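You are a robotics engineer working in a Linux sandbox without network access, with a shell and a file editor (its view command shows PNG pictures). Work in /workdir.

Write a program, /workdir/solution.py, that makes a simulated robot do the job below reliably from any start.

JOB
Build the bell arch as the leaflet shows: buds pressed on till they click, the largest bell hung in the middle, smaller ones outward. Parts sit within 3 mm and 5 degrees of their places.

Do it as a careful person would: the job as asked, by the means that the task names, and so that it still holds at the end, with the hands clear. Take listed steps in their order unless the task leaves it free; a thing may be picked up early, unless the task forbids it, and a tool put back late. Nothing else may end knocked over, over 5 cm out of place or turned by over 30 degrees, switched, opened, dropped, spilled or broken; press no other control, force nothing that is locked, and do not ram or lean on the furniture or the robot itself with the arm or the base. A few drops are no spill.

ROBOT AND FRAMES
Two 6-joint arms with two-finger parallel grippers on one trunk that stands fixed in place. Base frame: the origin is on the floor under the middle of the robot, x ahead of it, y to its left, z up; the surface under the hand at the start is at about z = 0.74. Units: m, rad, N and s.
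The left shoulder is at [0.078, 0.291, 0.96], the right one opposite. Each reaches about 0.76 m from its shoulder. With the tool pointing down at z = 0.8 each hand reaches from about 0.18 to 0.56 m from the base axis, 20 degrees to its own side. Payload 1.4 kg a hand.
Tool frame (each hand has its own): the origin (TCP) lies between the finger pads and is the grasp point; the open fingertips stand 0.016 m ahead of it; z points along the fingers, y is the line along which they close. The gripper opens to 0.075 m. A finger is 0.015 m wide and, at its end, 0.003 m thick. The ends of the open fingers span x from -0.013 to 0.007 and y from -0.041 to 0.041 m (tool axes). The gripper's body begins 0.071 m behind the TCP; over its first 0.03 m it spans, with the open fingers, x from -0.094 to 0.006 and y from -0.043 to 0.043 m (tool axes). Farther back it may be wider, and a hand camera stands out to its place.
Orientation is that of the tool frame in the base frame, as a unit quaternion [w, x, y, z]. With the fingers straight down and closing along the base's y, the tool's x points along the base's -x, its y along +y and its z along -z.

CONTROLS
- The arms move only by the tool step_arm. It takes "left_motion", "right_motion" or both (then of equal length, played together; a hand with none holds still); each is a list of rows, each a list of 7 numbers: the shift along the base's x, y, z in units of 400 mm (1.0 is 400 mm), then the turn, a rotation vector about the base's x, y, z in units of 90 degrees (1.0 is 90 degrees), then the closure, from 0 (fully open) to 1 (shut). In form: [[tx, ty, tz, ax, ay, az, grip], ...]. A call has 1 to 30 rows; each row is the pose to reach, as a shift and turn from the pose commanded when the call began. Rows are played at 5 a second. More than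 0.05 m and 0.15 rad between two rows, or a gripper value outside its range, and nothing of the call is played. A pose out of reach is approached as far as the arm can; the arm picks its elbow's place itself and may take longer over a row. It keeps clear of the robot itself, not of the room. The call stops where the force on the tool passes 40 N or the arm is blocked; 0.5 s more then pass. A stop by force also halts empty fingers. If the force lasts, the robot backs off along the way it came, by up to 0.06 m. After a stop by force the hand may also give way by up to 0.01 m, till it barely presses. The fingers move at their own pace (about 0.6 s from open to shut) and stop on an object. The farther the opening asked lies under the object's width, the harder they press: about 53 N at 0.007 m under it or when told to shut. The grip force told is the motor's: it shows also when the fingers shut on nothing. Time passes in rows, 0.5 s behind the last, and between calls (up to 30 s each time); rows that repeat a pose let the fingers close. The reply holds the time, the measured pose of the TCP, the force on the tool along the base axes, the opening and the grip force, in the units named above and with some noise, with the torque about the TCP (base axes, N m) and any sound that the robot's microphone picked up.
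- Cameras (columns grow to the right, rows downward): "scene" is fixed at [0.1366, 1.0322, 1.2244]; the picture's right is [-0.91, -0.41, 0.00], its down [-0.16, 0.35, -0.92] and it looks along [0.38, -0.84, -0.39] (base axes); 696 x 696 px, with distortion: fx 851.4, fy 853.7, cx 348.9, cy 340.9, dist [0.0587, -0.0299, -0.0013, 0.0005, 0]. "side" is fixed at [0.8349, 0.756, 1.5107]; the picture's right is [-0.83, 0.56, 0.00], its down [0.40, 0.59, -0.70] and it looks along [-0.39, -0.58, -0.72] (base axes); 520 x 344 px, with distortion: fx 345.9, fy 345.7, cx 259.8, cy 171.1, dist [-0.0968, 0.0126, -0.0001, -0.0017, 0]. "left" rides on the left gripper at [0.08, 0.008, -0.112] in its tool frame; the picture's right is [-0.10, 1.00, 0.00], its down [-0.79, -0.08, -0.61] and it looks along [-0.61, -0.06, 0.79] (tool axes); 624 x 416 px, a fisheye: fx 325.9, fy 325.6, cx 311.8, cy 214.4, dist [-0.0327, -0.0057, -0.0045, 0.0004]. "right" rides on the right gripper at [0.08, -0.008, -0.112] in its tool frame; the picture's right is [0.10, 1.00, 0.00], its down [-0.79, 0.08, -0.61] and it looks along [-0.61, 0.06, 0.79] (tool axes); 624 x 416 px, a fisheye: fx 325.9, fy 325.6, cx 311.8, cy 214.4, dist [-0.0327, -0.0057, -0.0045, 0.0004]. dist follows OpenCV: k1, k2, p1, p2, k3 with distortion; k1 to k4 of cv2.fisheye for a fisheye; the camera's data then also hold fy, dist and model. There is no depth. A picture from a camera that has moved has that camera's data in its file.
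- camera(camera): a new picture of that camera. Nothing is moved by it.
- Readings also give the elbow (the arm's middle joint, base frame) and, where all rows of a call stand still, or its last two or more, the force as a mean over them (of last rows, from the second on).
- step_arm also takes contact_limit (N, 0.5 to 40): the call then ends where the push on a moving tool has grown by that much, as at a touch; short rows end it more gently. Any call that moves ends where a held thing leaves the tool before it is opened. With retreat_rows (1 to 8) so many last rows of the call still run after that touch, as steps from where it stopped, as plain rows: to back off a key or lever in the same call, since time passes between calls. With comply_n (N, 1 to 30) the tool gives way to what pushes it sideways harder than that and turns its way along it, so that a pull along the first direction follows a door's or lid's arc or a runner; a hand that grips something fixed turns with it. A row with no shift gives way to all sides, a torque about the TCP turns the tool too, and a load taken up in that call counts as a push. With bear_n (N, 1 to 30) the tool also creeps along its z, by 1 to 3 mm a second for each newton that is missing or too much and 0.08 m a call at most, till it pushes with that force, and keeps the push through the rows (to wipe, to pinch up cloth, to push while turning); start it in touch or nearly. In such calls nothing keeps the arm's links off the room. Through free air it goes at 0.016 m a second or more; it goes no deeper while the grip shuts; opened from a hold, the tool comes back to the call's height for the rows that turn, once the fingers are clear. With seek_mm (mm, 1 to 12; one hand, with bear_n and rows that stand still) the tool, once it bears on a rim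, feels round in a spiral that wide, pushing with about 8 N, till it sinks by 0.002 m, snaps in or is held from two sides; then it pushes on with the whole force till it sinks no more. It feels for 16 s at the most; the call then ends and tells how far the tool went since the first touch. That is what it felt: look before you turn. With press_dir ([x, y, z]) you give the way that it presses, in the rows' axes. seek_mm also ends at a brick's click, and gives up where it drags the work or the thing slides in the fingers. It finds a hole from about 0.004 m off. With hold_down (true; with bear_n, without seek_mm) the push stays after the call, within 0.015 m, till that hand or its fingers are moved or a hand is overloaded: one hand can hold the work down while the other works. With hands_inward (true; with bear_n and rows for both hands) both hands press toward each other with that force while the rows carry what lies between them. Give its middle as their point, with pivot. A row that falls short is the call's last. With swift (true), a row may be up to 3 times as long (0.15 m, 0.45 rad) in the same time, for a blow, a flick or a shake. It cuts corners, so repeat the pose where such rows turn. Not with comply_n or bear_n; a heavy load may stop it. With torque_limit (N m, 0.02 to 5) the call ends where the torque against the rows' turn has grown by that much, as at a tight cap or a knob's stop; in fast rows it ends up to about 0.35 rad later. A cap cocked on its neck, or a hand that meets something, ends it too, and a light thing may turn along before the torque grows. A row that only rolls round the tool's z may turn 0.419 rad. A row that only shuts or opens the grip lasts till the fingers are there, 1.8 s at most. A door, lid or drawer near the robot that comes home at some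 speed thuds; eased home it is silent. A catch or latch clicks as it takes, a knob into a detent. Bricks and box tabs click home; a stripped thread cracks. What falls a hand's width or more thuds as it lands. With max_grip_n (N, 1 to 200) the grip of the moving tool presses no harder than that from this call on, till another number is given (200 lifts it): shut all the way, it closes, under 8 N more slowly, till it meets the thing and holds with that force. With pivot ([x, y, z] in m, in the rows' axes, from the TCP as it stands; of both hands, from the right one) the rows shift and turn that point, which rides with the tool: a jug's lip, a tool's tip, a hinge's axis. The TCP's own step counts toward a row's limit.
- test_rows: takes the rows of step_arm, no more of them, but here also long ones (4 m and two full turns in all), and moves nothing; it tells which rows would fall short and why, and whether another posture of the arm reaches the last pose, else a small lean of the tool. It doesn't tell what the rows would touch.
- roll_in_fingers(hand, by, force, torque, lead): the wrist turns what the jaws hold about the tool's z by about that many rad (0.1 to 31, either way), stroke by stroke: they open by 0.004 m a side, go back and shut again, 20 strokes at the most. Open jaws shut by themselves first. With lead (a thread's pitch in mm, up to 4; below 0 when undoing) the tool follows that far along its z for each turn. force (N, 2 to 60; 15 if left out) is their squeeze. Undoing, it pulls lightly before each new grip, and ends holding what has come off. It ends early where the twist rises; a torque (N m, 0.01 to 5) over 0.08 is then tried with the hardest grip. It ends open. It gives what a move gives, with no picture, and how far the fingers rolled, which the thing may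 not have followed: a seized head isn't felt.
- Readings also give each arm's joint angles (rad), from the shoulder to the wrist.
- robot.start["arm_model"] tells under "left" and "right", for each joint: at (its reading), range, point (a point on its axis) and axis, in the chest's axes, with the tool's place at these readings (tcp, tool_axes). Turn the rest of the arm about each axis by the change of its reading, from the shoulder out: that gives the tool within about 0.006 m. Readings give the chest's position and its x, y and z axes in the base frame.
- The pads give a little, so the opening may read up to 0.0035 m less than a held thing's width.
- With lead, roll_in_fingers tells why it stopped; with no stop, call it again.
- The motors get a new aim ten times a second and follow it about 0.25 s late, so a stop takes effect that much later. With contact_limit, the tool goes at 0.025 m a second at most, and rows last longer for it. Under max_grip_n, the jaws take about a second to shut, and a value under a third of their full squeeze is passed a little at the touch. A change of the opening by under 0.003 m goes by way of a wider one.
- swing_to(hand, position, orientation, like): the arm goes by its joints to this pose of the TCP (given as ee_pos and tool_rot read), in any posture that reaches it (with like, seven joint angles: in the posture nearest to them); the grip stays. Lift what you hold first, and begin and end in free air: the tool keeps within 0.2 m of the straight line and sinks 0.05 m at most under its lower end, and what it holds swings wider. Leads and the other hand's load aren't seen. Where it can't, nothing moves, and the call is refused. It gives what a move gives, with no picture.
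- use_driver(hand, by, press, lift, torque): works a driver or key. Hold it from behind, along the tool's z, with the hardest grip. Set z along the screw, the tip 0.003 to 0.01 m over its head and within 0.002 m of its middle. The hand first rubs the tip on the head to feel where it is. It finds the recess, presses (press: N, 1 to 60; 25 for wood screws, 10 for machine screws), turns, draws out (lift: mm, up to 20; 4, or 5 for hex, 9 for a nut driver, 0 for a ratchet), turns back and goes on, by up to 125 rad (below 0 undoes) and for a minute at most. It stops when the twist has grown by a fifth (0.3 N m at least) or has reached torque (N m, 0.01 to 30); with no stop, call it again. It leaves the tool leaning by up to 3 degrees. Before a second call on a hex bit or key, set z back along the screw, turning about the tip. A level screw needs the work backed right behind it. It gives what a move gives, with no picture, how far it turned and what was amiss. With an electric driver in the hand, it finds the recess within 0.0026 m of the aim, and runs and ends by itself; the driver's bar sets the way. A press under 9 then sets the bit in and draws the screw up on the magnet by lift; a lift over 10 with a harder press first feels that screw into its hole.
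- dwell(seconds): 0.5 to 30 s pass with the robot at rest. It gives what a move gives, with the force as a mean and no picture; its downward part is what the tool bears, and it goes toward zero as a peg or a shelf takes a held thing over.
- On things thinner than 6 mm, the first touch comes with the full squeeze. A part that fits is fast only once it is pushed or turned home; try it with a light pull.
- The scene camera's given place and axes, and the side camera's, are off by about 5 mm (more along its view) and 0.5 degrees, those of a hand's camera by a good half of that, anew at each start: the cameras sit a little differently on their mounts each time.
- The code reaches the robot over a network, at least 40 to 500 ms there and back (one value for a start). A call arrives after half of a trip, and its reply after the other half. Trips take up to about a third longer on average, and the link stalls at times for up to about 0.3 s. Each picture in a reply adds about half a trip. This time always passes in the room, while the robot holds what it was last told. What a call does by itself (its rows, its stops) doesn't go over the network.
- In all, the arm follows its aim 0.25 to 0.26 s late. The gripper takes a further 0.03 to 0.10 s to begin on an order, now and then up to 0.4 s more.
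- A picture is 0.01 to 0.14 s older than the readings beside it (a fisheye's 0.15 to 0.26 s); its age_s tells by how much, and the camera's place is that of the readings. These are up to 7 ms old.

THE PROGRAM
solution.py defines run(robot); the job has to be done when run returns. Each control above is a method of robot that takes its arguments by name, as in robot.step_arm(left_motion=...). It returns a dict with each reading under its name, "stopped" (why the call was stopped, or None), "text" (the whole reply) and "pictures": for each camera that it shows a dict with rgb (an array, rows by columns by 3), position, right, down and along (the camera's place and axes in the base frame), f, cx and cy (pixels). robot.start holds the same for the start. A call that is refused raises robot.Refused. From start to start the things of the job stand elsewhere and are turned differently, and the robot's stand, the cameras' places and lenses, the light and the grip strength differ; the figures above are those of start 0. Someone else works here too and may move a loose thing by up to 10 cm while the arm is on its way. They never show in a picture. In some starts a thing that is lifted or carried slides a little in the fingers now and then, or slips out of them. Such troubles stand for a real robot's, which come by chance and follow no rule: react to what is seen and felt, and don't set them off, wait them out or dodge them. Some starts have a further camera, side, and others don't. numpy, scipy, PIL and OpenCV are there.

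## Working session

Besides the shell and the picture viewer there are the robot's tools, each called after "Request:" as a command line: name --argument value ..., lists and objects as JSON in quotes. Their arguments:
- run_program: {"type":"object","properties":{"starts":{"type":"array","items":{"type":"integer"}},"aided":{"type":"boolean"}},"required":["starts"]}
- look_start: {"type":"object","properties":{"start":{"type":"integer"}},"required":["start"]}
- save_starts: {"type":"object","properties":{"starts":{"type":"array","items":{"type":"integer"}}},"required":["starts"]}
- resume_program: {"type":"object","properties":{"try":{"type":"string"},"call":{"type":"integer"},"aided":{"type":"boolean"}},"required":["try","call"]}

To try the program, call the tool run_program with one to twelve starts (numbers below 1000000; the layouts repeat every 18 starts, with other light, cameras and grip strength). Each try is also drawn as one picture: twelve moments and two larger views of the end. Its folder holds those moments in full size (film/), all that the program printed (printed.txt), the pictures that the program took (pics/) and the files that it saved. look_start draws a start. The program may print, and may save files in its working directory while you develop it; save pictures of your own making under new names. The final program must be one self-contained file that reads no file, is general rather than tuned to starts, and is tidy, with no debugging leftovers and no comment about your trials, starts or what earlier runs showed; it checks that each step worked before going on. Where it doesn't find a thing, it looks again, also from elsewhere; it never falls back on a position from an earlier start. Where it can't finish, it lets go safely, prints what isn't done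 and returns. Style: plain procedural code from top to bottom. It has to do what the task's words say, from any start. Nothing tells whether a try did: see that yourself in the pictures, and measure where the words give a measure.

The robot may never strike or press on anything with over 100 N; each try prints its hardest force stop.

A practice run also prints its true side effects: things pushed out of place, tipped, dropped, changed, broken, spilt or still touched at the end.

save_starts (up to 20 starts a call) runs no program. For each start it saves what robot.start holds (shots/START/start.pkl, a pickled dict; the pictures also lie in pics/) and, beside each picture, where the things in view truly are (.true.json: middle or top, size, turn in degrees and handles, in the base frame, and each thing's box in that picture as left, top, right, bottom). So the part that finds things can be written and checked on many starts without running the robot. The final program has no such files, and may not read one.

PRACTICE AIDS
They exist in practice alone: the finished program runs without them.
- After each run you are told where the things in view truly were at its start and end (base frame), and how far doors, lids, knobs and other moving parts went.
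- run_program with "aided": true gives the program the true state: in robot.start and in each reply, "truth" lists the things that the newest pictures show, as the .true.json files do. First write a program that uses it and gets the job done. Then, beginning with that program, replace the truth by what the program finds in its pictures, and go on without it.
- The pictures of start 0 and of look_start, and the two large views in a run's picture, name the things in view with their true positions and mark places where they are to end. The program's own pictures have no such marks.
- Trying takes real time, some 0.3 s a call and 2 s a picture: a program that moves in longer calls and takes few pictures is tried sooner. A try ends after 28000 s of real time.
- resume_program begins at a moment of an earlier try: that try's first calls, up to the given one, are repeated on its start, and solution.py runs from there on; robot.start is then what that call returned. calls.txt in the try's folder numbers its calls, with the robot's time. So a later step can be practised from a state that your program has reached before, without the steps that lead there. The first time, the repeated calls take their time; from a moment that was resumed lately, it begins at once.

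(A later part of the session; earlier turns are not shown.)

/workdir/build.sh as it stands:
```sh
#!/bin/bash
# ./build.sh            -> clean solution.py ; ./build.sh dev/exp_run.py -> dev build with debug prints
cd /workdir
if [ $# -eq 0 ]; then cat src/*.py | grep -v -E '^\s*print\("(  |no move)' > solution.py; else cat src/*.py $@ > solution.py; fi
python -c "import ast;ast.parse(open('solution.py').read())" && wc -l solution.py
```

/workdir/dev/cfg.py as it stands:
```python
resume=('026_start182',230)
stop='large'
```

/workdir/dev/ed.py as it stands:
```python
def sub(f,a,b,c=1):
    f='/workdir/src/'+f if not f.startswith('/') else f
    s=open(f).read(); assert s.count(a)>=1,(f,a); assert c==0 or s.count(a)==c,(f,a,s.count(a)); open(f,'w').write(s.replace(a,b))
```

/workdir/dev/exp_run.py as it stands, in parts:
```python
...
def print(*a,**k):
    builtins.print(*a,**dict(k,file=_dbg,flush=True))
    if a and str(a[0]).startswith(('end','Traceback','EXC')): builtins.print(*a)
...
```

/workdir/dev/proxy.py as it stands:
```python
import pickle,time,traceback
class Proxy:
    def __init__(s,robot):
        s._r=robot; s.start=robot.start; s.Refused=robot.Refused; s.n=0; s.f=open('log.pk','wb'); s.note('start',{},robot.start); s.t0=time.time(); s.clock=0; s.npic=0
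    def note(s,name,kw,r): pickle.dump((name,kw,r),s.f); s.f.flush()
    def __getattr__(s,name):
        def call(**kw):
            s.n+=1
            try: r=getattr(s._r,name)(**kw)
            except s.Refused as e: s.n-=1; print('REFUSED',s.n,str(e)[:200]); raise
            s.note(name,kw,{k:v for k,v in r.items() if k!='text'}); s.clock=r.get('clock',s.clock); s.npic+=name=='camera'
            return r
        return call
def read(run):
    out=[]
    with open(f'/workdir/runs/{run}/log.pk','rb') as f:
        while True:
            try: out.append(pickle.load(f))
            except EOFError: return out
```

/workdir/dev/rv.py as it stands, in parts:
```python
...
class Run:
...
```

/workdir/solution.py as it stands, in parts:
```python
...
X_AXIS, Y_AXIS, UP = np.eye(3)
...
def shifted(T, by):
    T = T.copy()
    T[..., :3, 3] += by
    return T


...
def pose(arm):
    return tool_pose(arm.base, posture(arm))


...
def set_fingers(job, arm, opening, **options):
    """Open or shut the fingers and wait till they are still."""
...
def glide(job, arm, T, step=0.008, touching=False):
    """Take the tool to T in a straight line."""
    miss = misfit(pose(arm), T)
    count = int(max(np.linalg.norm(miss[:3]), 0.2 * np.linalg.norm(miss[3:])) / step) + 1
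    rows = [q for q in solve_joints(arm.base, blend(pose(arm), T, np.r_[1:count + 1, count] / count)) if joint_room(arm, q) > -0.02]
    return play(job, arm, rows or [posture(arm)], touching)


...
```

```bash
cd /workdir && sed -n 260,540p src/80_skills.py && cat src/90_main.py
```

```text
    return tool if holds(arm) else None


def unwedge(job, arm, move):
    """A lintel that catches may turn in the fingers and wedge on the pins. If a picture shows that, turn it level where it is."""
    before = arm.grasp
    if arm.held.kind != "lintel" or not fit_held(job, arm, take_view(job, arm)) or np.linalg.norm(misfit(before, arm.grasp)[3:]) < 3 * DEG:
        return False
    home = aim_for(job, arm, move)
    print("  unwedge", misfit(before, arm.grasp)[3:] / DEG)
    glide(job, arm, shifted(home, height_over(arm, home, arm.grasp[None, :3, 3]) * UP), 0.003)
    return True


def enter(job, arm, move, tool):
    """Lower the held part from over the pose where it begins to enter till it is well in. False if it catches."""
    depth, slack = (0.012, 0.005) if arm.held.kind == "lintel" else (0.007, 0.003)
    points = key_points(arm, move.spot)
    for _ in range(3):
        sink(job, arm, points.mean(0), max(height_over(arm, tool, points.mean(0)[None]) + depth, 0.002))
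        if unwedge(job, arm, move):
            break
        if height_over(arm, tool, points) < slack - depth or clicked(arm):
            return True
    return False


def press_on(job, arm):
    """Press the held bud straight down, a little harder each time, till it clicks; then ease off. False if it does not click."""
    start, point = pose(arm), arm.grasp[None, :3, 3]
    for push in (0.005, 0.005, 0.006, 0.007, 0.008, 0.008, 0.008):
        if not clicked(arm):
            glide(job, arm, shifted(start, (height_over(arm, start, point) - push) * UP), 0.003, touching=True)
            print("  press", misfit(pose(arm), start, point[0])[:3] * 1000, arm.force, arm.heard.split())
    play(job, arm, [posture(arm)])
    return clicked(arm)


def push_home(job, arm, move, tool):
    """Push a post or the lintel, once it has entered, down to its seat. False if it sticks on the way."""
    height = height_over(arm, tool, key_points(arm, move.spot))
    for _ in range(5):
        glide(job, arm, shifted(tool, max(height - 0.014, -0.004) * UP), 0.004, touching=True)
        if unwedge(job, arm, move):
            tool = aim_for(job, arm, move)
        before, height = height, height_over(arm, tool, key_points(arm, move.spot))
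        print("  home", round(height * 1000, 1), arm.force)
        if before < 0.01 and height < 0.002 or height > before - 0.002:
            break
    return height < 0.008


def lower_onto(job, arm, move):
    """Lower the held part into its hole or onto its pins. Where it catches, lift it and try beside.

    The camera judges distance least well, and sees a post held low down from the side nearer than it is.
    """
    entry = ENTRY[arm.held.kind] * MM
    if line_up(job, arm, move, move.spot.approach[-1], 0.003) is None:
        return False
    nearer = 2 * (move.grip.name == "belly" and move.grip.tilt > 0)
    for ahead, aside in PROBES:
        across = unit(pose(arm)[:3, 1] * [1, 1, 0])
        beside = 0.001 * aside * across + 0.0012 * (ahead - nearer) * np.cross(across, UP)
        tool = line_up(job, arm, move, entry * UP + beside, 0.0003, 0.007)
        if tool is None or clicked(arm):
            return clicked(arm)
        entered = enter(job, arm, move, tool)
        print("  lower", ahead, aside, entered, misfit(pose(arm), tool, key_points(arm, move.spot).mean(0))[:3] * 1000, arm.force, arm.heard.split())
        if entered and arm.held.kind == "bud" and press_on(job, arm):
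            return True
        if entered and arm.held.kind != "bud" and push_home(job, arm, move, shifted(tool, -entry * UP)) and is_down(job, arm, move):
            return True
        glide(job, arm, shifted(aim_for(job, arm, move), (entry + 0.007) * UP + beside), 0.005)
    return False


def is_down(job, arm, move):
    """Whether a picture agrees that the held part has gone down, rather than having slid up in the fingers."""
    view, spot = take_view(job, arm), spot_now(job, move)
    if holds(arm) and fit_held(job, arm, view):
        fit_support(job, view, arm.held.kind, spot.T[:3, 3])
    height = height_over(arm, spot_now(job, move).T @ inverse(arm.grasp), key_points(arm, spot))
    print("  down", round(height * 1000, 1))
    return height < (0.007 if arm.held.kind == "lintel" else 0.01)


def hang(job, arm, move):
    """Pass the held bell's ring over the hook's tip and down into its dip. Where a picture does not show it there, go back and try anew."""
    for _ in range(3):
        way = spot_now(job, move).approach[::-1]
        tool = line_up(job, arm, move, way[0], 0.0015)
        if tool is None:
            return False
        for by in way[1:] - way[0]:
            glide(job, arm, shifted(tool, by), 0.005)
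            print("  glide", misfit(pose(arm), shifted(tool, by), key_points(arm, move.spot)[0])[:3] * 1000)
            if not holds(arm):
                return False
            settle(job, arm, shifted(tool, by), 0.002, key_points(arm, move.spot))
        view = take_view(job, arm)
        fit_held(job, arm, view)
        fit_support(job, view, arm.held.kind, middle_of(arm.held))
        ahead, aside, above = apply(inverse(spot_now(job, move).T) @ pose(arm) @ arm.grasp, move.spot.pivot) - move.spot.pivot
        print("  hang", np.array([ahead, aside, above]) * 1000)
        if holds(arm) and ahead > -0.005 and abs(aside) < 0.004 and -0.004 < above < 0.012:
            return True
        for by in way[-2::-1] - way[0]:
            glide(job, arm, shifted(tool, by), 0.005)
    return False


def set_down(job, arm, move):
    """Put the held thing at a resting place and see how it has settled. False if it did not get there."""
    if not travel(job, arm, shifted(aim_for(job, arm, move), 0.025 * UP)):
        return False
    fit_held(job, arm, take_view(job, arm))
    tool = aim_for(job, arm, move)
    tool = shifted(tool, max(FELT_TOP + 0.006 - (apply(tool, HAND_BALLS[:, :3])[:, 2] - HAND_BALLS[:, 3]).min(), 0) * UP)
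    glide(job, arm, shifted(tool, 0.008 * UP))
    settle(job, arm, shifted(tool, 0.008 * UP), 0.003, [TCP, arm.grasp[:3, 3]])
    if not holds(arm):
        return False
    glide(job, arm, shifted(tool, -0.003 * UP), 0.004)
    let_go(job, arm, move.grip.gap - arm.opening)
    beside = middle_of(move.thing) - apply(move.spot.T, MIDDLE[move.thing.kind] * MM * UP)
    move.thing.T = shifted(move.spot.T, beside * [1, 1, 0] * (not move.pitch))
    if not refit(job, move.thing, [take_view(job, arm)], 0.006):
        lose(job, move.thing)
    return True


def check_goal(job, arm, move):
    """Check on a part that has left the fingers at its goal."""
    move.thing.T, move.thing.slot = spot_now(job, move).T, move.spot.slot
    check_placed(job, move.thing, [take_view(job, arm)])


def put_in(job, arm, move):
    """Bring the held part into the arch and let it go there. False if it is still in the hand or was lost on the way."""
    thing, start = move.thing, move.spot.approach[-1]
    if not (travel(job, arm, shifted(aim_for(job, arm, move), start)) and (hang if thing.kind in BELLS else lower_onto)(job, arm, move)):
        return False
    let_go(job, arm, 0.012)
    check_goal(job, arm, move)
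    return True


def loose_buds(job):
    """How many of the buds on the arch were heard to pop and have not clicked again."""
    return max(len(arch_parts(job, "bud")) - job.clicks, 0)


def press_buds(job):
    """While a bud is loose, grip each in turn and press it."""
    for bud in arch_parts(job, "bud") * 2:
        if loose_buds(job) and any(bud is thing for thing in job.things):
            options, clicks = choices(job, bud, places_of(job, "bud")[bud.slot]), job.clicks
            move = safest_move(job, bud, options, [options], [])
            if move.risk < 100 and take(job, move):
                if job.clicks <= clicks:
                    press_on(job, job.arms[move.hand])
                print("  pressed", job.clicks)
                let_go(job, job.arms[move.hand], 0.012)


def find_arch(job):
    """Look at the plinth anew. If it has been moved, search for it and take the parts on it along."""
    plinth = things_of(job, "plinth")[0]
    view = look_at(job, middle_of(plinth), [])
    if view is None or fit_support(job, view, "post", middle_of(plinth)):
        return
    if not lose(job, plinth):
        job.things.append(plinth)
    for thing in arch_parts(job, *STEPS):
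        thing.T = things_of(job, "plinth")[0].T @ inverse(plinth.T) @ thing.T


def do_move(job, move):
    """One pick and place. A thing that cannot be left as planned goes back to where it lay."""
    arm, thing = job.arms[move.hand], move.thing
    if not take(job, move):
        return
    glide(job, arm, shifted(pose(arm), lying_at(thing.T).approach[0]))
    if fit_held(job, arm, take_view(job, arm)) and (put_in if move.spot.goal else set_down)(job, arm, move):
        return
    set_fingers(job, arm, 0.0)
    print("  failed", arm.opening, arm.heard.split())
    back = SimpleNamespace(**dict(vars(move), spot=new_spot(move.origin, []), leave=move.take, pitch=0))
    if holds(arm):
        job.refused.append((move.hand, move.leave))
    if not any(holds(arm) and set_down(job, arm, back) for _ in range(2)):
        let_go(job, arm, 0.03)
        if move.spot.goal and np.linalg.norm((thing.T - spot_now(job, move).T)[:3, 3]) < 0.045 and "thud" not in arm.heard:
            check_goal(job, arm, move)
        else:
            lose(job, thing)
    if move.spot.goal:
        find_arch(job)
    for post in arch_parts(job, "post") * (not arch_parts(job, "lintel")):
        check_placed(job, post, [])


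# ---------------------------------------------------------------- setting the arch upright

TIPPED, BEFORE_CREST, OVER_CREST = np.array([(13, 0, 0), (-24, 0, 0), (-24, 0, 30)]) * MM


def upright_lintel(plinth, x=(0.0, 0.0, 0.0)):
    """The lintel's pose over the plinth when the arch leans, twists and sways by so much."""
    return (plinth @ frame(turn(1, x[0]) @ turn(2, x[1]), np.array([SOCKET_X, 0, 35]) * MM)
            @ frame(p=(0, x[2], (SHOULDER - ENTRY["post"]) * MM)))


def fit_lean(job, view):
    """Update the plinth and what stands on it. Returns how far the lintel lies off its place."""
    plinth, lintel, back = things_of(job, "plinth")[0], things_of(job, "lintel")[0], inverse(view["T"])

    def place(x):
        return np.array([nudged(plinth.T, x), upright_lintel(nudged(plinth.T, x), x[6:])])

    found = fit([(view, job.shapes[thing.kind], screens(job, view, thing)) for thing in (plinth, lintel)], lambda x: back @ place(x),
                [0.003, 0.003, 0.002, 0.005, 0.005, 0.008, 0.03, 0.01, 0.001], reaches=(20, 10, 5, 3, 2), guesses=400)
    if found["match"] > 0.33:
        change = place(found["x"])[1] @ inverse(lintel.T)
        for thing in arch_parts(job, "lintel", "bud", *BELLS):
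            thing.T = change @ thing.T
        plinth.T = place(found["x"])[0]
    print("  lean", round(found["match"], 2), found["x"][6:] * [1 / DEG, 1 / DEG, 1000])
    return (lintel.T - upright_lintel(plinth.T))[:3, 3]


def crest_push(job):
    """The mark, arm and tool pose (in the plinth's frame) that are best for touching the upright crest with the shut fingertips."""
    plinth = things_of(job, "plinth")[0]
    R = plinth.T[:3, :3].T @ np.array([tool_axes(yaw * DEG, tilt * DEG) for yaw in range(-60, 61, 10) for tilt in range(0, 46, 5)])
    tips = np.vstack([job.shapes[finger]["spots"] for finger in ("finger_a", "finger_b")]) @ R.transpose(0, 2, 1)
    lowest = tips[..., 2].min(1)
    foremost = np.where(tips[..., 2] < lowest[:, None] + 0.018, tips[..., 0], -1).max(1)
    local = upright_lintel(frame()) @ frame(R, np.array([CREST_X[0], 18, 37]) * MM - np.c_[foremost, 0.016 * R[:, 1, 2], lowest])
    ways = np.stack([plinth.T @ shifted(local, by) for by in (TIPPED, BEFORE_CREST, OVER_CREST)], 1)
    solids = obstacles(job, job.arms["left"], *things_of(job, "lintel"))
    return best_of(job, lambda arm: rate(job, arm, ways, np.zeros(len(R)), solids) - np.abs(R[:, 0, 1]) + 0.5 * R[:, 0, 2], local)


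def straighten(job):
    """Tip the arch back as far as its play allows and ease it forward again: so its pegs come to bear on the backs of their holes."""
    plinth, (mark, arm, local) = things_of(job, "plinth")[0], crest_push(job)
    arm.asked = 0.0
    print("  crest", mark, arm.hand, local[:3, 2])
    if np.isinf(mark) or not (park(job, other_arm(job, arm)) and travel(job, arm, plinth.T @ shifted(local, OVER_CREST))):
        return
    fit_lean(job, take_view(job, arm))
    clear, back = plinth.T @ shifted(local, BEFORE_CREST), plinth.T @ shifted(local, TIPPED)
    glide(job, arm, clear)
    settle(job, arm, clear, 0.002)
    for step in (0.002, 0.002, 0.001):
        glide(job, arm, back, step, touching=True)
    print("  pushed", misfit(pose(arm), back)[:3] * 1000, arm.force)
    fit_lean(job, take_view(job, arm))
    glide(job, arm, clear, 0.0008)
    glide(job, arm, backed(clear), 0.012)


def set_upright(job):
    """The posts have play in their sockets, so the bells' weight can leave the arch leaning. Returns the last view of it, in a list."""
    plinth = things_of(job, "plinth")[0]
    for _ in range(3):
        straighten(job)
        view = look_at(job, apply(plinth.T, 0.11 * UP), [], 0.3)
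        job.lean = abs(fit_lean(job, view) @ plinth.T[:3, 0]) if view else np.inf
        if job.lean < 0.002:
            break
    return [view] if view else []


# ---------------------------------------------------------------- the job

STEPS = ("post", "lintel", "bud", "large", "medium", "small", "tiny")


def prepare(robot):
    """Look the table over, find the arms' errors and find the things. Returns all that is known, or None if the board is not found."""
    shapes, arms = make_shapes(), {hand: new_arm(robot.start, hand) for hand in HANDS}
    job = SimpleNamespace(robot=robot, arms=arms, shapes=shapes, grips=usable_grips(shapes), things=[], refused=[], reserved=[],
                          lost=None, early=False, lean=np.inf, tows=0, clicks=0, safe_height=0.86)
    for _ in range(3):
        views = survey(job)
        for arm in job.arms.values():
            calibrate_mount(arm, [view for view in views if view["hand"] == arm.hand])
        if calibrate_arms(job, views):
            find_leaflet(job, views)
            find_things(job, views)
            return job
    return None


def left_to_do(job):
    return [kind for kind in STEPS if len(arch_parts(job, kind)) < KIT[kind]]


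def next_move(job, kind):
    for thing in (thing for thing in job.things if thing.kind in STEPS and not thing.placed):
        depth = depth_in_ground(job, thing.kind, thing.T)
        thing.T = shifted(thing.T, depth * (0 < depth < 0.005) * UP)
        if thing.kind in BELLS and thing.T[2, 2] < 0.9:
            add_rim_grips(job, thing)
    return (kind in STEPS[:2] and plan_fetch(job)) or plan_move(job, kind)


def put_all_in(job, kind):
    """Work at one step of the leaflet for as long as it is the next. False if it cannot be finished."""
    doubts = 0
    for _ in range(30):
        if not arch_parts(job, "post") and not bring_plinth(job):
            break
        loose = [thing for thing in things_of(job, kind) if not thing.placed]
        if left_to_do(job)[:1] != [kind] or doubts > 2 or not (loose or search(job, kind)):
            break
        move = next_move(job, kind)
        if move:
            do_move(job, move)
        elif loose:
            print("no move", kind)
            doubts += 1
            lose(job, loose[0])
    return left_to_do(job)[:1] != [kind]


def build_arch(job):
    """Take the steps in their order, going back to any that has come undone, till a last look finds every bell at its place."""
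    if not all(search(job, kind) for kind in ("plinth", "post") if kind in missing(job)):
        return
    for _ in range(2 * len(STEPS)):
        if left_to_do(job) and not put_all_in(job, left_to_do(job)[0]):
            return
        press_buds(job)
        if not left_to_do(job):
            views = set_upright(job)
            for thing in arch_parts(job, *BELLS):
                check_placed(job, thing, views)
            if not left_to_do(job) and not loose_buds(job):
                return


def run(robot):
    job = prepare(robot)
    if job is None:
        print("Not done: the board was not found, so nothing was built")
        return
    build_arch(job)
    for arm in job.arms.values():
        park(job, arm)
    for kind in left_to_do(job):
        print("Not done:", KIT[kind] - len(arch_parts(job, kind)), "of", KIT[kind], kind)
    for thing in arch_parts(job, *STEPS):
        if not thing.seen:
            print("Not done: a", thing.kind, "was not seen at its place")
    if loose_buds(job):
        print("Not done: a bud came loose and did not click again")
    if job.lean > 0.003:
        print("Not done: the arch was not seen to stand upright")
```

```bash
cd /workdir && cat dev/t129.py | head -40; cat dev/exp_run.py | head -80; ls runs | tail -20
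```

```text
from rv import *
for run in sys.argv[1:]:
    R=Run(run)
    for n,(name,kw,r) in R.calls.items():
        if r.get('stopped'):
            print(run,n,r['stopped'],[v['by'] for k,v in R.views.items() if k<n][-1]); R.moves(n-3,n+1)


# dev harness: logs, state dumps, resume
import sys,copy,pickle,os,time,traceback; sys.path.insert(0,'/workdir/dev')
from proxy import Proxy
import builtins; _dbg=open('dbg.txt','w')
def print(*a,**k):
    builtins.print(*a,**dict(k,file=_dbg,flush=True))
    if a and str(a[0]).startswith(('end','Traceback','EXC')): builtins.print(*a)
np.set_printoptions(precision=1,suppress=True,linewidth=200)
CFG=dict(resume=None,stop=None); exec(open('/workdir/dev/cfg.py').read(),CFG)
_do_move,_prepare,_take_view,_run=do_move,prepare,take_view,run
def _state(job): return copy.deepcopy({k:v for k,v in vars(job).items() if k not in('robot','shapes','grips')})
def do_move(job,move):
    pickle.dump(_state(job),open(f'state{job.robot.n}.pkl','wb')); g=move.grip
    print(f"#{job.robot.n} t{job.robot.clock:.0f} r{time.time()-job.robot.t0:.0f} {move.thing.kind} {'goal %d'%move.spot.slot if move.spot.goal else 'rest'} {move.hand} {g.name} {g.tilt} p{move.pitch} m{move.risk:.1f} from",(middle_of(move.thing)*1000).round(),flush=True)
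    if CFG['stop']==move.thing.kind or job.robot.n>1150: raise RuntimeError('stop')
    return _do_move(job,move)
_M={}; _add,_readings=add_thing,take_readings
def add_thing(job,found):
    k=len(job.things); _add(job,found)
    if len(job.things)>k: _M[id(job.things[-1])]=found['match']
def take_readings(arm,reply,*a):
    _readings(arm,reply,*a); arm.force=np.array(reply[arm.hand+'_ft_force'])
_tow,_lose,_set_upright=tow,lose,set_upright
def tow(job,slot,by):
    pickle.dump(_state(job),open(f'state{job.robot.n}.pkl','wb')); P=things_of(job,'plinth')[0].T
    print(f"#{job.robot.n} t{job.robot.clock:.0f} tow",slot,by*1000,'from',(P[:3,3]*1000).round(),round(yaw_of(P)/DEG),round(np.arccos(P[2,2])/DEG,1)); return _tow(job,slot,by)
def lose(job,thing):
    n=job.robot.n; r=_lose(job,thing); print(f'  LOSE #{n}-{job.robot.n}',thing.kind,(middle_of(thing)*1000).round(),r and (middle_of(things_of(job,thing.kind)[-1])*1000).round()); return r
def set_upright(job):
    pickle.dump(_state(job),open(f'state{job.robot.n}.pkl','wb')); print(f'#{job.robot.n} upright'); return _set_upright(job)
def take_view(job,arm):
    job.robot.note('view',{'hand':arm.hand,'by':[f.name for f in traceback.extract_stack()[-4:-1]],'n':job.robot.n+1},_state(job))
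    return _take_view(job,arm)
def prepare(robot):
    if not CFG['resume']:
        job=_prepare(robot); print('found',[(t.kind[:3],round(_M.get(id(t),0)*100)) for t in job.things],'missing',missing(job)); return job
    run_,n=CFG['resume']; robot.n=n
    return SimpleNamespace(robot=robot,shapes=make_shapes(),grips=usable_grips(make_shapes()),**pickle.load(open(f'/workdir/runs/{run_}/state{n}.pkl','rb')))
_left_to_do=left_to_do; _LEFT=[None]
def left_to_do(job):
    _LEFT[0]=_left_to_do(job); return _LEFT[0]
def run(robot):
    robot=Proxy(robot)
    try: _run(robot)
    except Exception as e: print('EXC','stop' if str(e)=='stop' else traceback.format_exc()[-600:])
    print('end',robot.n,robot.clock,round(time.time()-robot.t0),'left',_LEFT[0])
024_start189
024_start192
024_start193
024_start194
024_start196
024_start197
025_start188
026_start119
026_start182
026_start183
026_start188
026_start198
026_start199
026_start201
026_start204
026_start206
026_start208
026_start209
026_start213
027_start182
```

```bash
cd /workdir/dev && cat rv.py | head -50; cat > t130.py <<'EOF'
from rv import *
import glob,os
# Fz at the last call before each closing of the fingers
allf=[]
for d in sorted(glob.glob('/workdir/runs/02[36]_*')):
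    run=os.path.basename(d)
    try: R=Run(run)
    except Exception as e: print(run,e); continue
    ks=sorted(R.calls)
    for i,n in enumerate(ks):
        name,kw,r=R.calls[n]
        if name=='step_arm' and kw.get('max_grip_n',200)!=200:
            hand='left' if 'left_motion' in kw else 'right'
            p=R.calls[ks[i-1]]
            if p[0]=='step_arm' and p[1].get('max_grip_n') is None:
                allf.append((p[2][hand+'_ft_force'][2],r[hand+'_ft_force'][2],r[hand+'_ee_pos'][2],run,n,r[hand+'_gripper_width']))
f=np.array([a[0] for a in allf]); print(len(f),np.percentile(f,[1,10,50,90,95,99]))
for a in sorted(allf,reverse=True)[:25]: print(a)
EOF
python t130.py
```

```text
from lib import *
import copy
_f='/workdir/tmp/shapes.pkl'
if not os.path.exists(_f) or os.path.getmtime(_f)<max(os.path.getmtime(f'/workdir/src/{k}.py') for k in('15_sizes','20_shapes')): pickle.dump(make_shapes(),open(_f,'wb'))
SH=pickle.load(open(_f,'rb'))
class Run:
    def __init__(s,name):
        s.L=read(name); s.calls={}; s.views={}; n=0; last=None
        for e in s.L[1:]:
            if e[0]=='view':
                n=e[1]['n']-1; s.views[n+1]=dict(e[1],state=e[2])
                if last: s.views[last]['after']=e[2]
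                last=n+1
            else: n+=1; s.calls[n]=e
    def job(s,n,after=False):
        v=s.views[n]; job=SimpleNamespace(shapes=SH,**copy.deepcopy(v['state'])); arm=job.arms[v['hand']]
        view=hand_view(job,arm,s.calls[n][2]['pictures'][v['hand']])
        if after and 'after' in v:
            job=SimpleNamespace(shapes=SH,**copy.deepcopy(v['after'])); a=job.arms[v['hand']]; a.read,a.side=arm.read,arm.side; arm=a
        if arm.held is not None: arm.held.T=pose(arm)@arm.grasp
        return job,arm,view
    def truth(s,n): return s.calls[n][2].get('truth',[])
    def ls(s,a=0,b=9999): print(*[f"{n}:{v['hand'][0]}:{v['by'][-1]}" for n,v in s.views.items() if a<=n<=b])
    def pic(s,n,K=1,centre=None,size=None,after=True,plain=False):
        job,arm,view=s.job(n,after)
        im=draw(view,[] if plain else [(SH[t.kind],inverse(view['T'])@t.T,screens(job,view,t)) for t in job.things]+[(sh,T,[]) for sh,T in view['fingers']],K,flip=False)
        if size:
            c=np.array(centre if centre is not None else (312,250),float)
            if len(c)==3: c=pixels_of(view,c)
            c=(c*K).astype(int); im=np.pad(im,((size,size),(size,size),(0,0)))[c[1]+size//2:c[1]+size//2+size,c[0]+size//2:c[0]+size//2+size]
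        im=np.ascontiguousarray(im[::-1,::-1]); cv2.putText(im,str(n),(3,14),0,.5,(255,255,255),1); return im
    def moves(s,a,b):
        for n in range(a,b+1):
            name,kw,r=s.calls[n]
            if name!='step_arm': print(n,name); continue
            h='left' if 'left_motion' in kw else 'right'; m=np.array(kw[h+'_motion'])
            print(n,h[0],len(m),(m[-1,:3]*400).round(1),(m[-1,3:6]*90).round(1),'->',(np.array(r[h+'_ee_pos'])*1000).round(1),'F',r[h+'_ft_force'],'w',round(r[h+'_gripper_width']*1000,1),r['stopped'] or '',{k:v for k,v in r.items() if not k.startswith(('left','right','chest')) and k not in('stopped','clock','truth','pictures','taken') or ' hand ' in k} or '',{k:v for k,v in kw.items() if 'motion' not in k} or '')
def history(R,names,a=0,b=9999):
    seen={}
    for n in sorted(R.views):
        for t in R.truth(n):
            if any(k in t['name'] for k in names) and a<=n<=b:
                key=(t['name'],tuple(t['centre']),t.get('tilt'))
                if key not in seen: seen[key]=n; print(n,t['name'][-8:],[round(v*1000) for v in t['centre']],t['yaw'],t.get('tilt'),end=' | ')
    print()
246 [-2.58  0.2   1.4   2.9   4.62  8.51]
(11.2, 3.8, 0.7633, '023_start111', 471, 0.0266)
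(10.2, 9.7, 0.7772, '026_start198', 318, 0.0393)
(9.0, 4.4, 0.7768, '026_start201', 440, 0.0307)
(7.9, 6.8, 0.779, '023_start139', 325, 0.0482)
(7.8, 7.7, 0.7575, '026_start199', 40, 0.036)
(6.4, 3.0, 0.7652, '026_start199', 245, 0.0483)
(6.0, 5.6, 0.7624, '023_start133', 543, 0.0398)
(5.1, 4.8, 0.7719, '026_start198', 427, 0.0362)
(5.0, 3.9, 0.7776, '023_start125', 619, 0.0297)
(5.0, 2.9, 0.7798, '026_start199', 263, 0.0456)
(4.9, 4.3, 0.7791, '026_start199', 450, 0.0363)
(4.9, 2.0, 0.7595, '026_start183', 623, 0.0227)
(4.8, 0.7, 0.7809, '023_start164', 298, 0.0487)
(4.1, 4.0, 0.7776, '026_start201', 483, 0.0224)
(3.6, 2.9, 0.7804, '023_start138', 39, 0.0342)
(3.5, 2.9, 0.7777, '026_start183', 680, 0.028)
(3.3, 1.0, 0.7898, '023_start111', 570, 0.028)
(3.3, 1.0, 0.787, '026_start183', 535, 0.0416)
(3.2, 1.3, 0.8012, '023_start117', 367, 0.0286)
(3.1, 2.3, 0.77, '026_start208', 496, 0.0232)
(3.1, 1.7, 0.7982, '023_start137', 413, 0.0215)
(3.0, 2.0, 0.8033, '026_start208', 474, 0.0217)
(3.0, 1.3, 0.8013, '026_start206', 395, 0.0294)
(3.0, 0.9, 0.798, '026_start119', 359, 0.0218)
(2.9, 2.3, 0.7974, '026_start208', 513, 0.0238)
```

```bash
cd /workdir && python - <<'EOF'
import sys; sys.path.insert(0,'dev')
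from ed import sub
sub('src/80_skills.py','''    if tool is None:
        return False
    set_fingers(job, arm, 0.0, max_grip_n=grip.force)
''','''    if tool is None:
        return False
    if arm.bearing:
        glide(job, arm, shifted(pose(arm), 0.002 * UP))
    set_fingers(job, arm, 0.0, max_grip_n=grip.force)
''')
EOF
echo "resume=None" > dev/cfg.py; ./build.sh && python dev/unused.py; awk 'length>140' solution.py | wc -l; grep -n 'print(' solution.py; grep -n 'arm.force\|truth\|open(' solution.py; cp solution.py tmp/solution_v3.py; grep -n "arm.bearing" solution.py
python -c "print([ (s,s%18) for s in (218,223,224,227,229,230,228,219,232,233,216,222)])"
```

```text
2510 solution.py
undefined []
attrs only stored set()
key once _motion
0
2497:        print("Not done: the board was not found, so nothing was built")
2503:        print("Not done:", KIT[kind] - len(arch_parts(job, kind)), "of", KIT[kind], kind)
2506:            print("Not done: a", thing.kind, "was not seen at its place")
2508:        print("Not done: a bud came loose and did not click again")
2510:        print("Not done: the arch was not seen to stand upright")
846:    arm.heard, arm.bearing = arm.heard + " " + reply.get("heard", ""), reply[arm.hand + "_ft_force"][2] > 17
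926:        if change is None or clicked(arm) or arm.bearing and miss[2] < 0 or not shift_to(job, arm, q + change):
[(218, 2), (223, 7), (224, 8), (227, 11), (229, 13), (230, 14), (228, 12), (219, 3), (232, 16), (233, 17), (216, 0), (222, 6)]Traceback (most recent call last):
  File "<stdin>", line 3, in <module>
  File "/workdir/dev/ed.py", line 3, in sub
    s=open(f).read(); assert s.count(a)>=1,(f,a); assert c==0 or s.count(a)==c,(f,a,s.count(a)); open(f,'w').write(s.replace(a,b))
      ~~~~^^^
FileNotFoundError: [Errno 2] No such file or directory: '/workdir/src/src/80_skills.py'
```

```bash
cd /workdir && cat dev/ed.py && python - <<'EOF'
import sys; sys.path.insert(0,'dev')
from ed import sub
sub('80_skills.py','''    if tool is None:
        return False
    set_fingers(job, arm, 0.0, max_grip_n=grip.force)
''','''    if tool is None:
        return False
    if arm.bearing:
        glide(job, arm, shifted(pose(arm), 0.002 * UP))
    set_fingers(job, arm, 0.0, max_grip_n=grip.force)
''')
EOF
./build.sh && python dev/unused.py; awk 'length>140' solution.py | wc -l; cp solution.py tmp/solution_v3.py; grep -n "arm.bearing" solution.py
```

```text
def sub(f,a,b,c=1):
    f='/workdir/src/'+f if not f.startswith('/') else f
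    s=open(f).read(); assert s.count(a)>=1,(f,a); assert c==0 or s.count(a)==c,(f,a,s.count(a)); open(f,'w').write(s.replace(a,b))
2512 solution.py
undefined []
attrs only stored set()
key once _motion
0
846:    arm.heard, arm.bearing = arm.heard + " " + reply.get("heard", ""), reply[arm.hand + "_ft_force"][2] > 17
926:        if change is None or clicked(arm) or arm.bearing and miss[2] < 0 or not shift_to(job, arm, q + change):
1957:    if arm.bearing:
```

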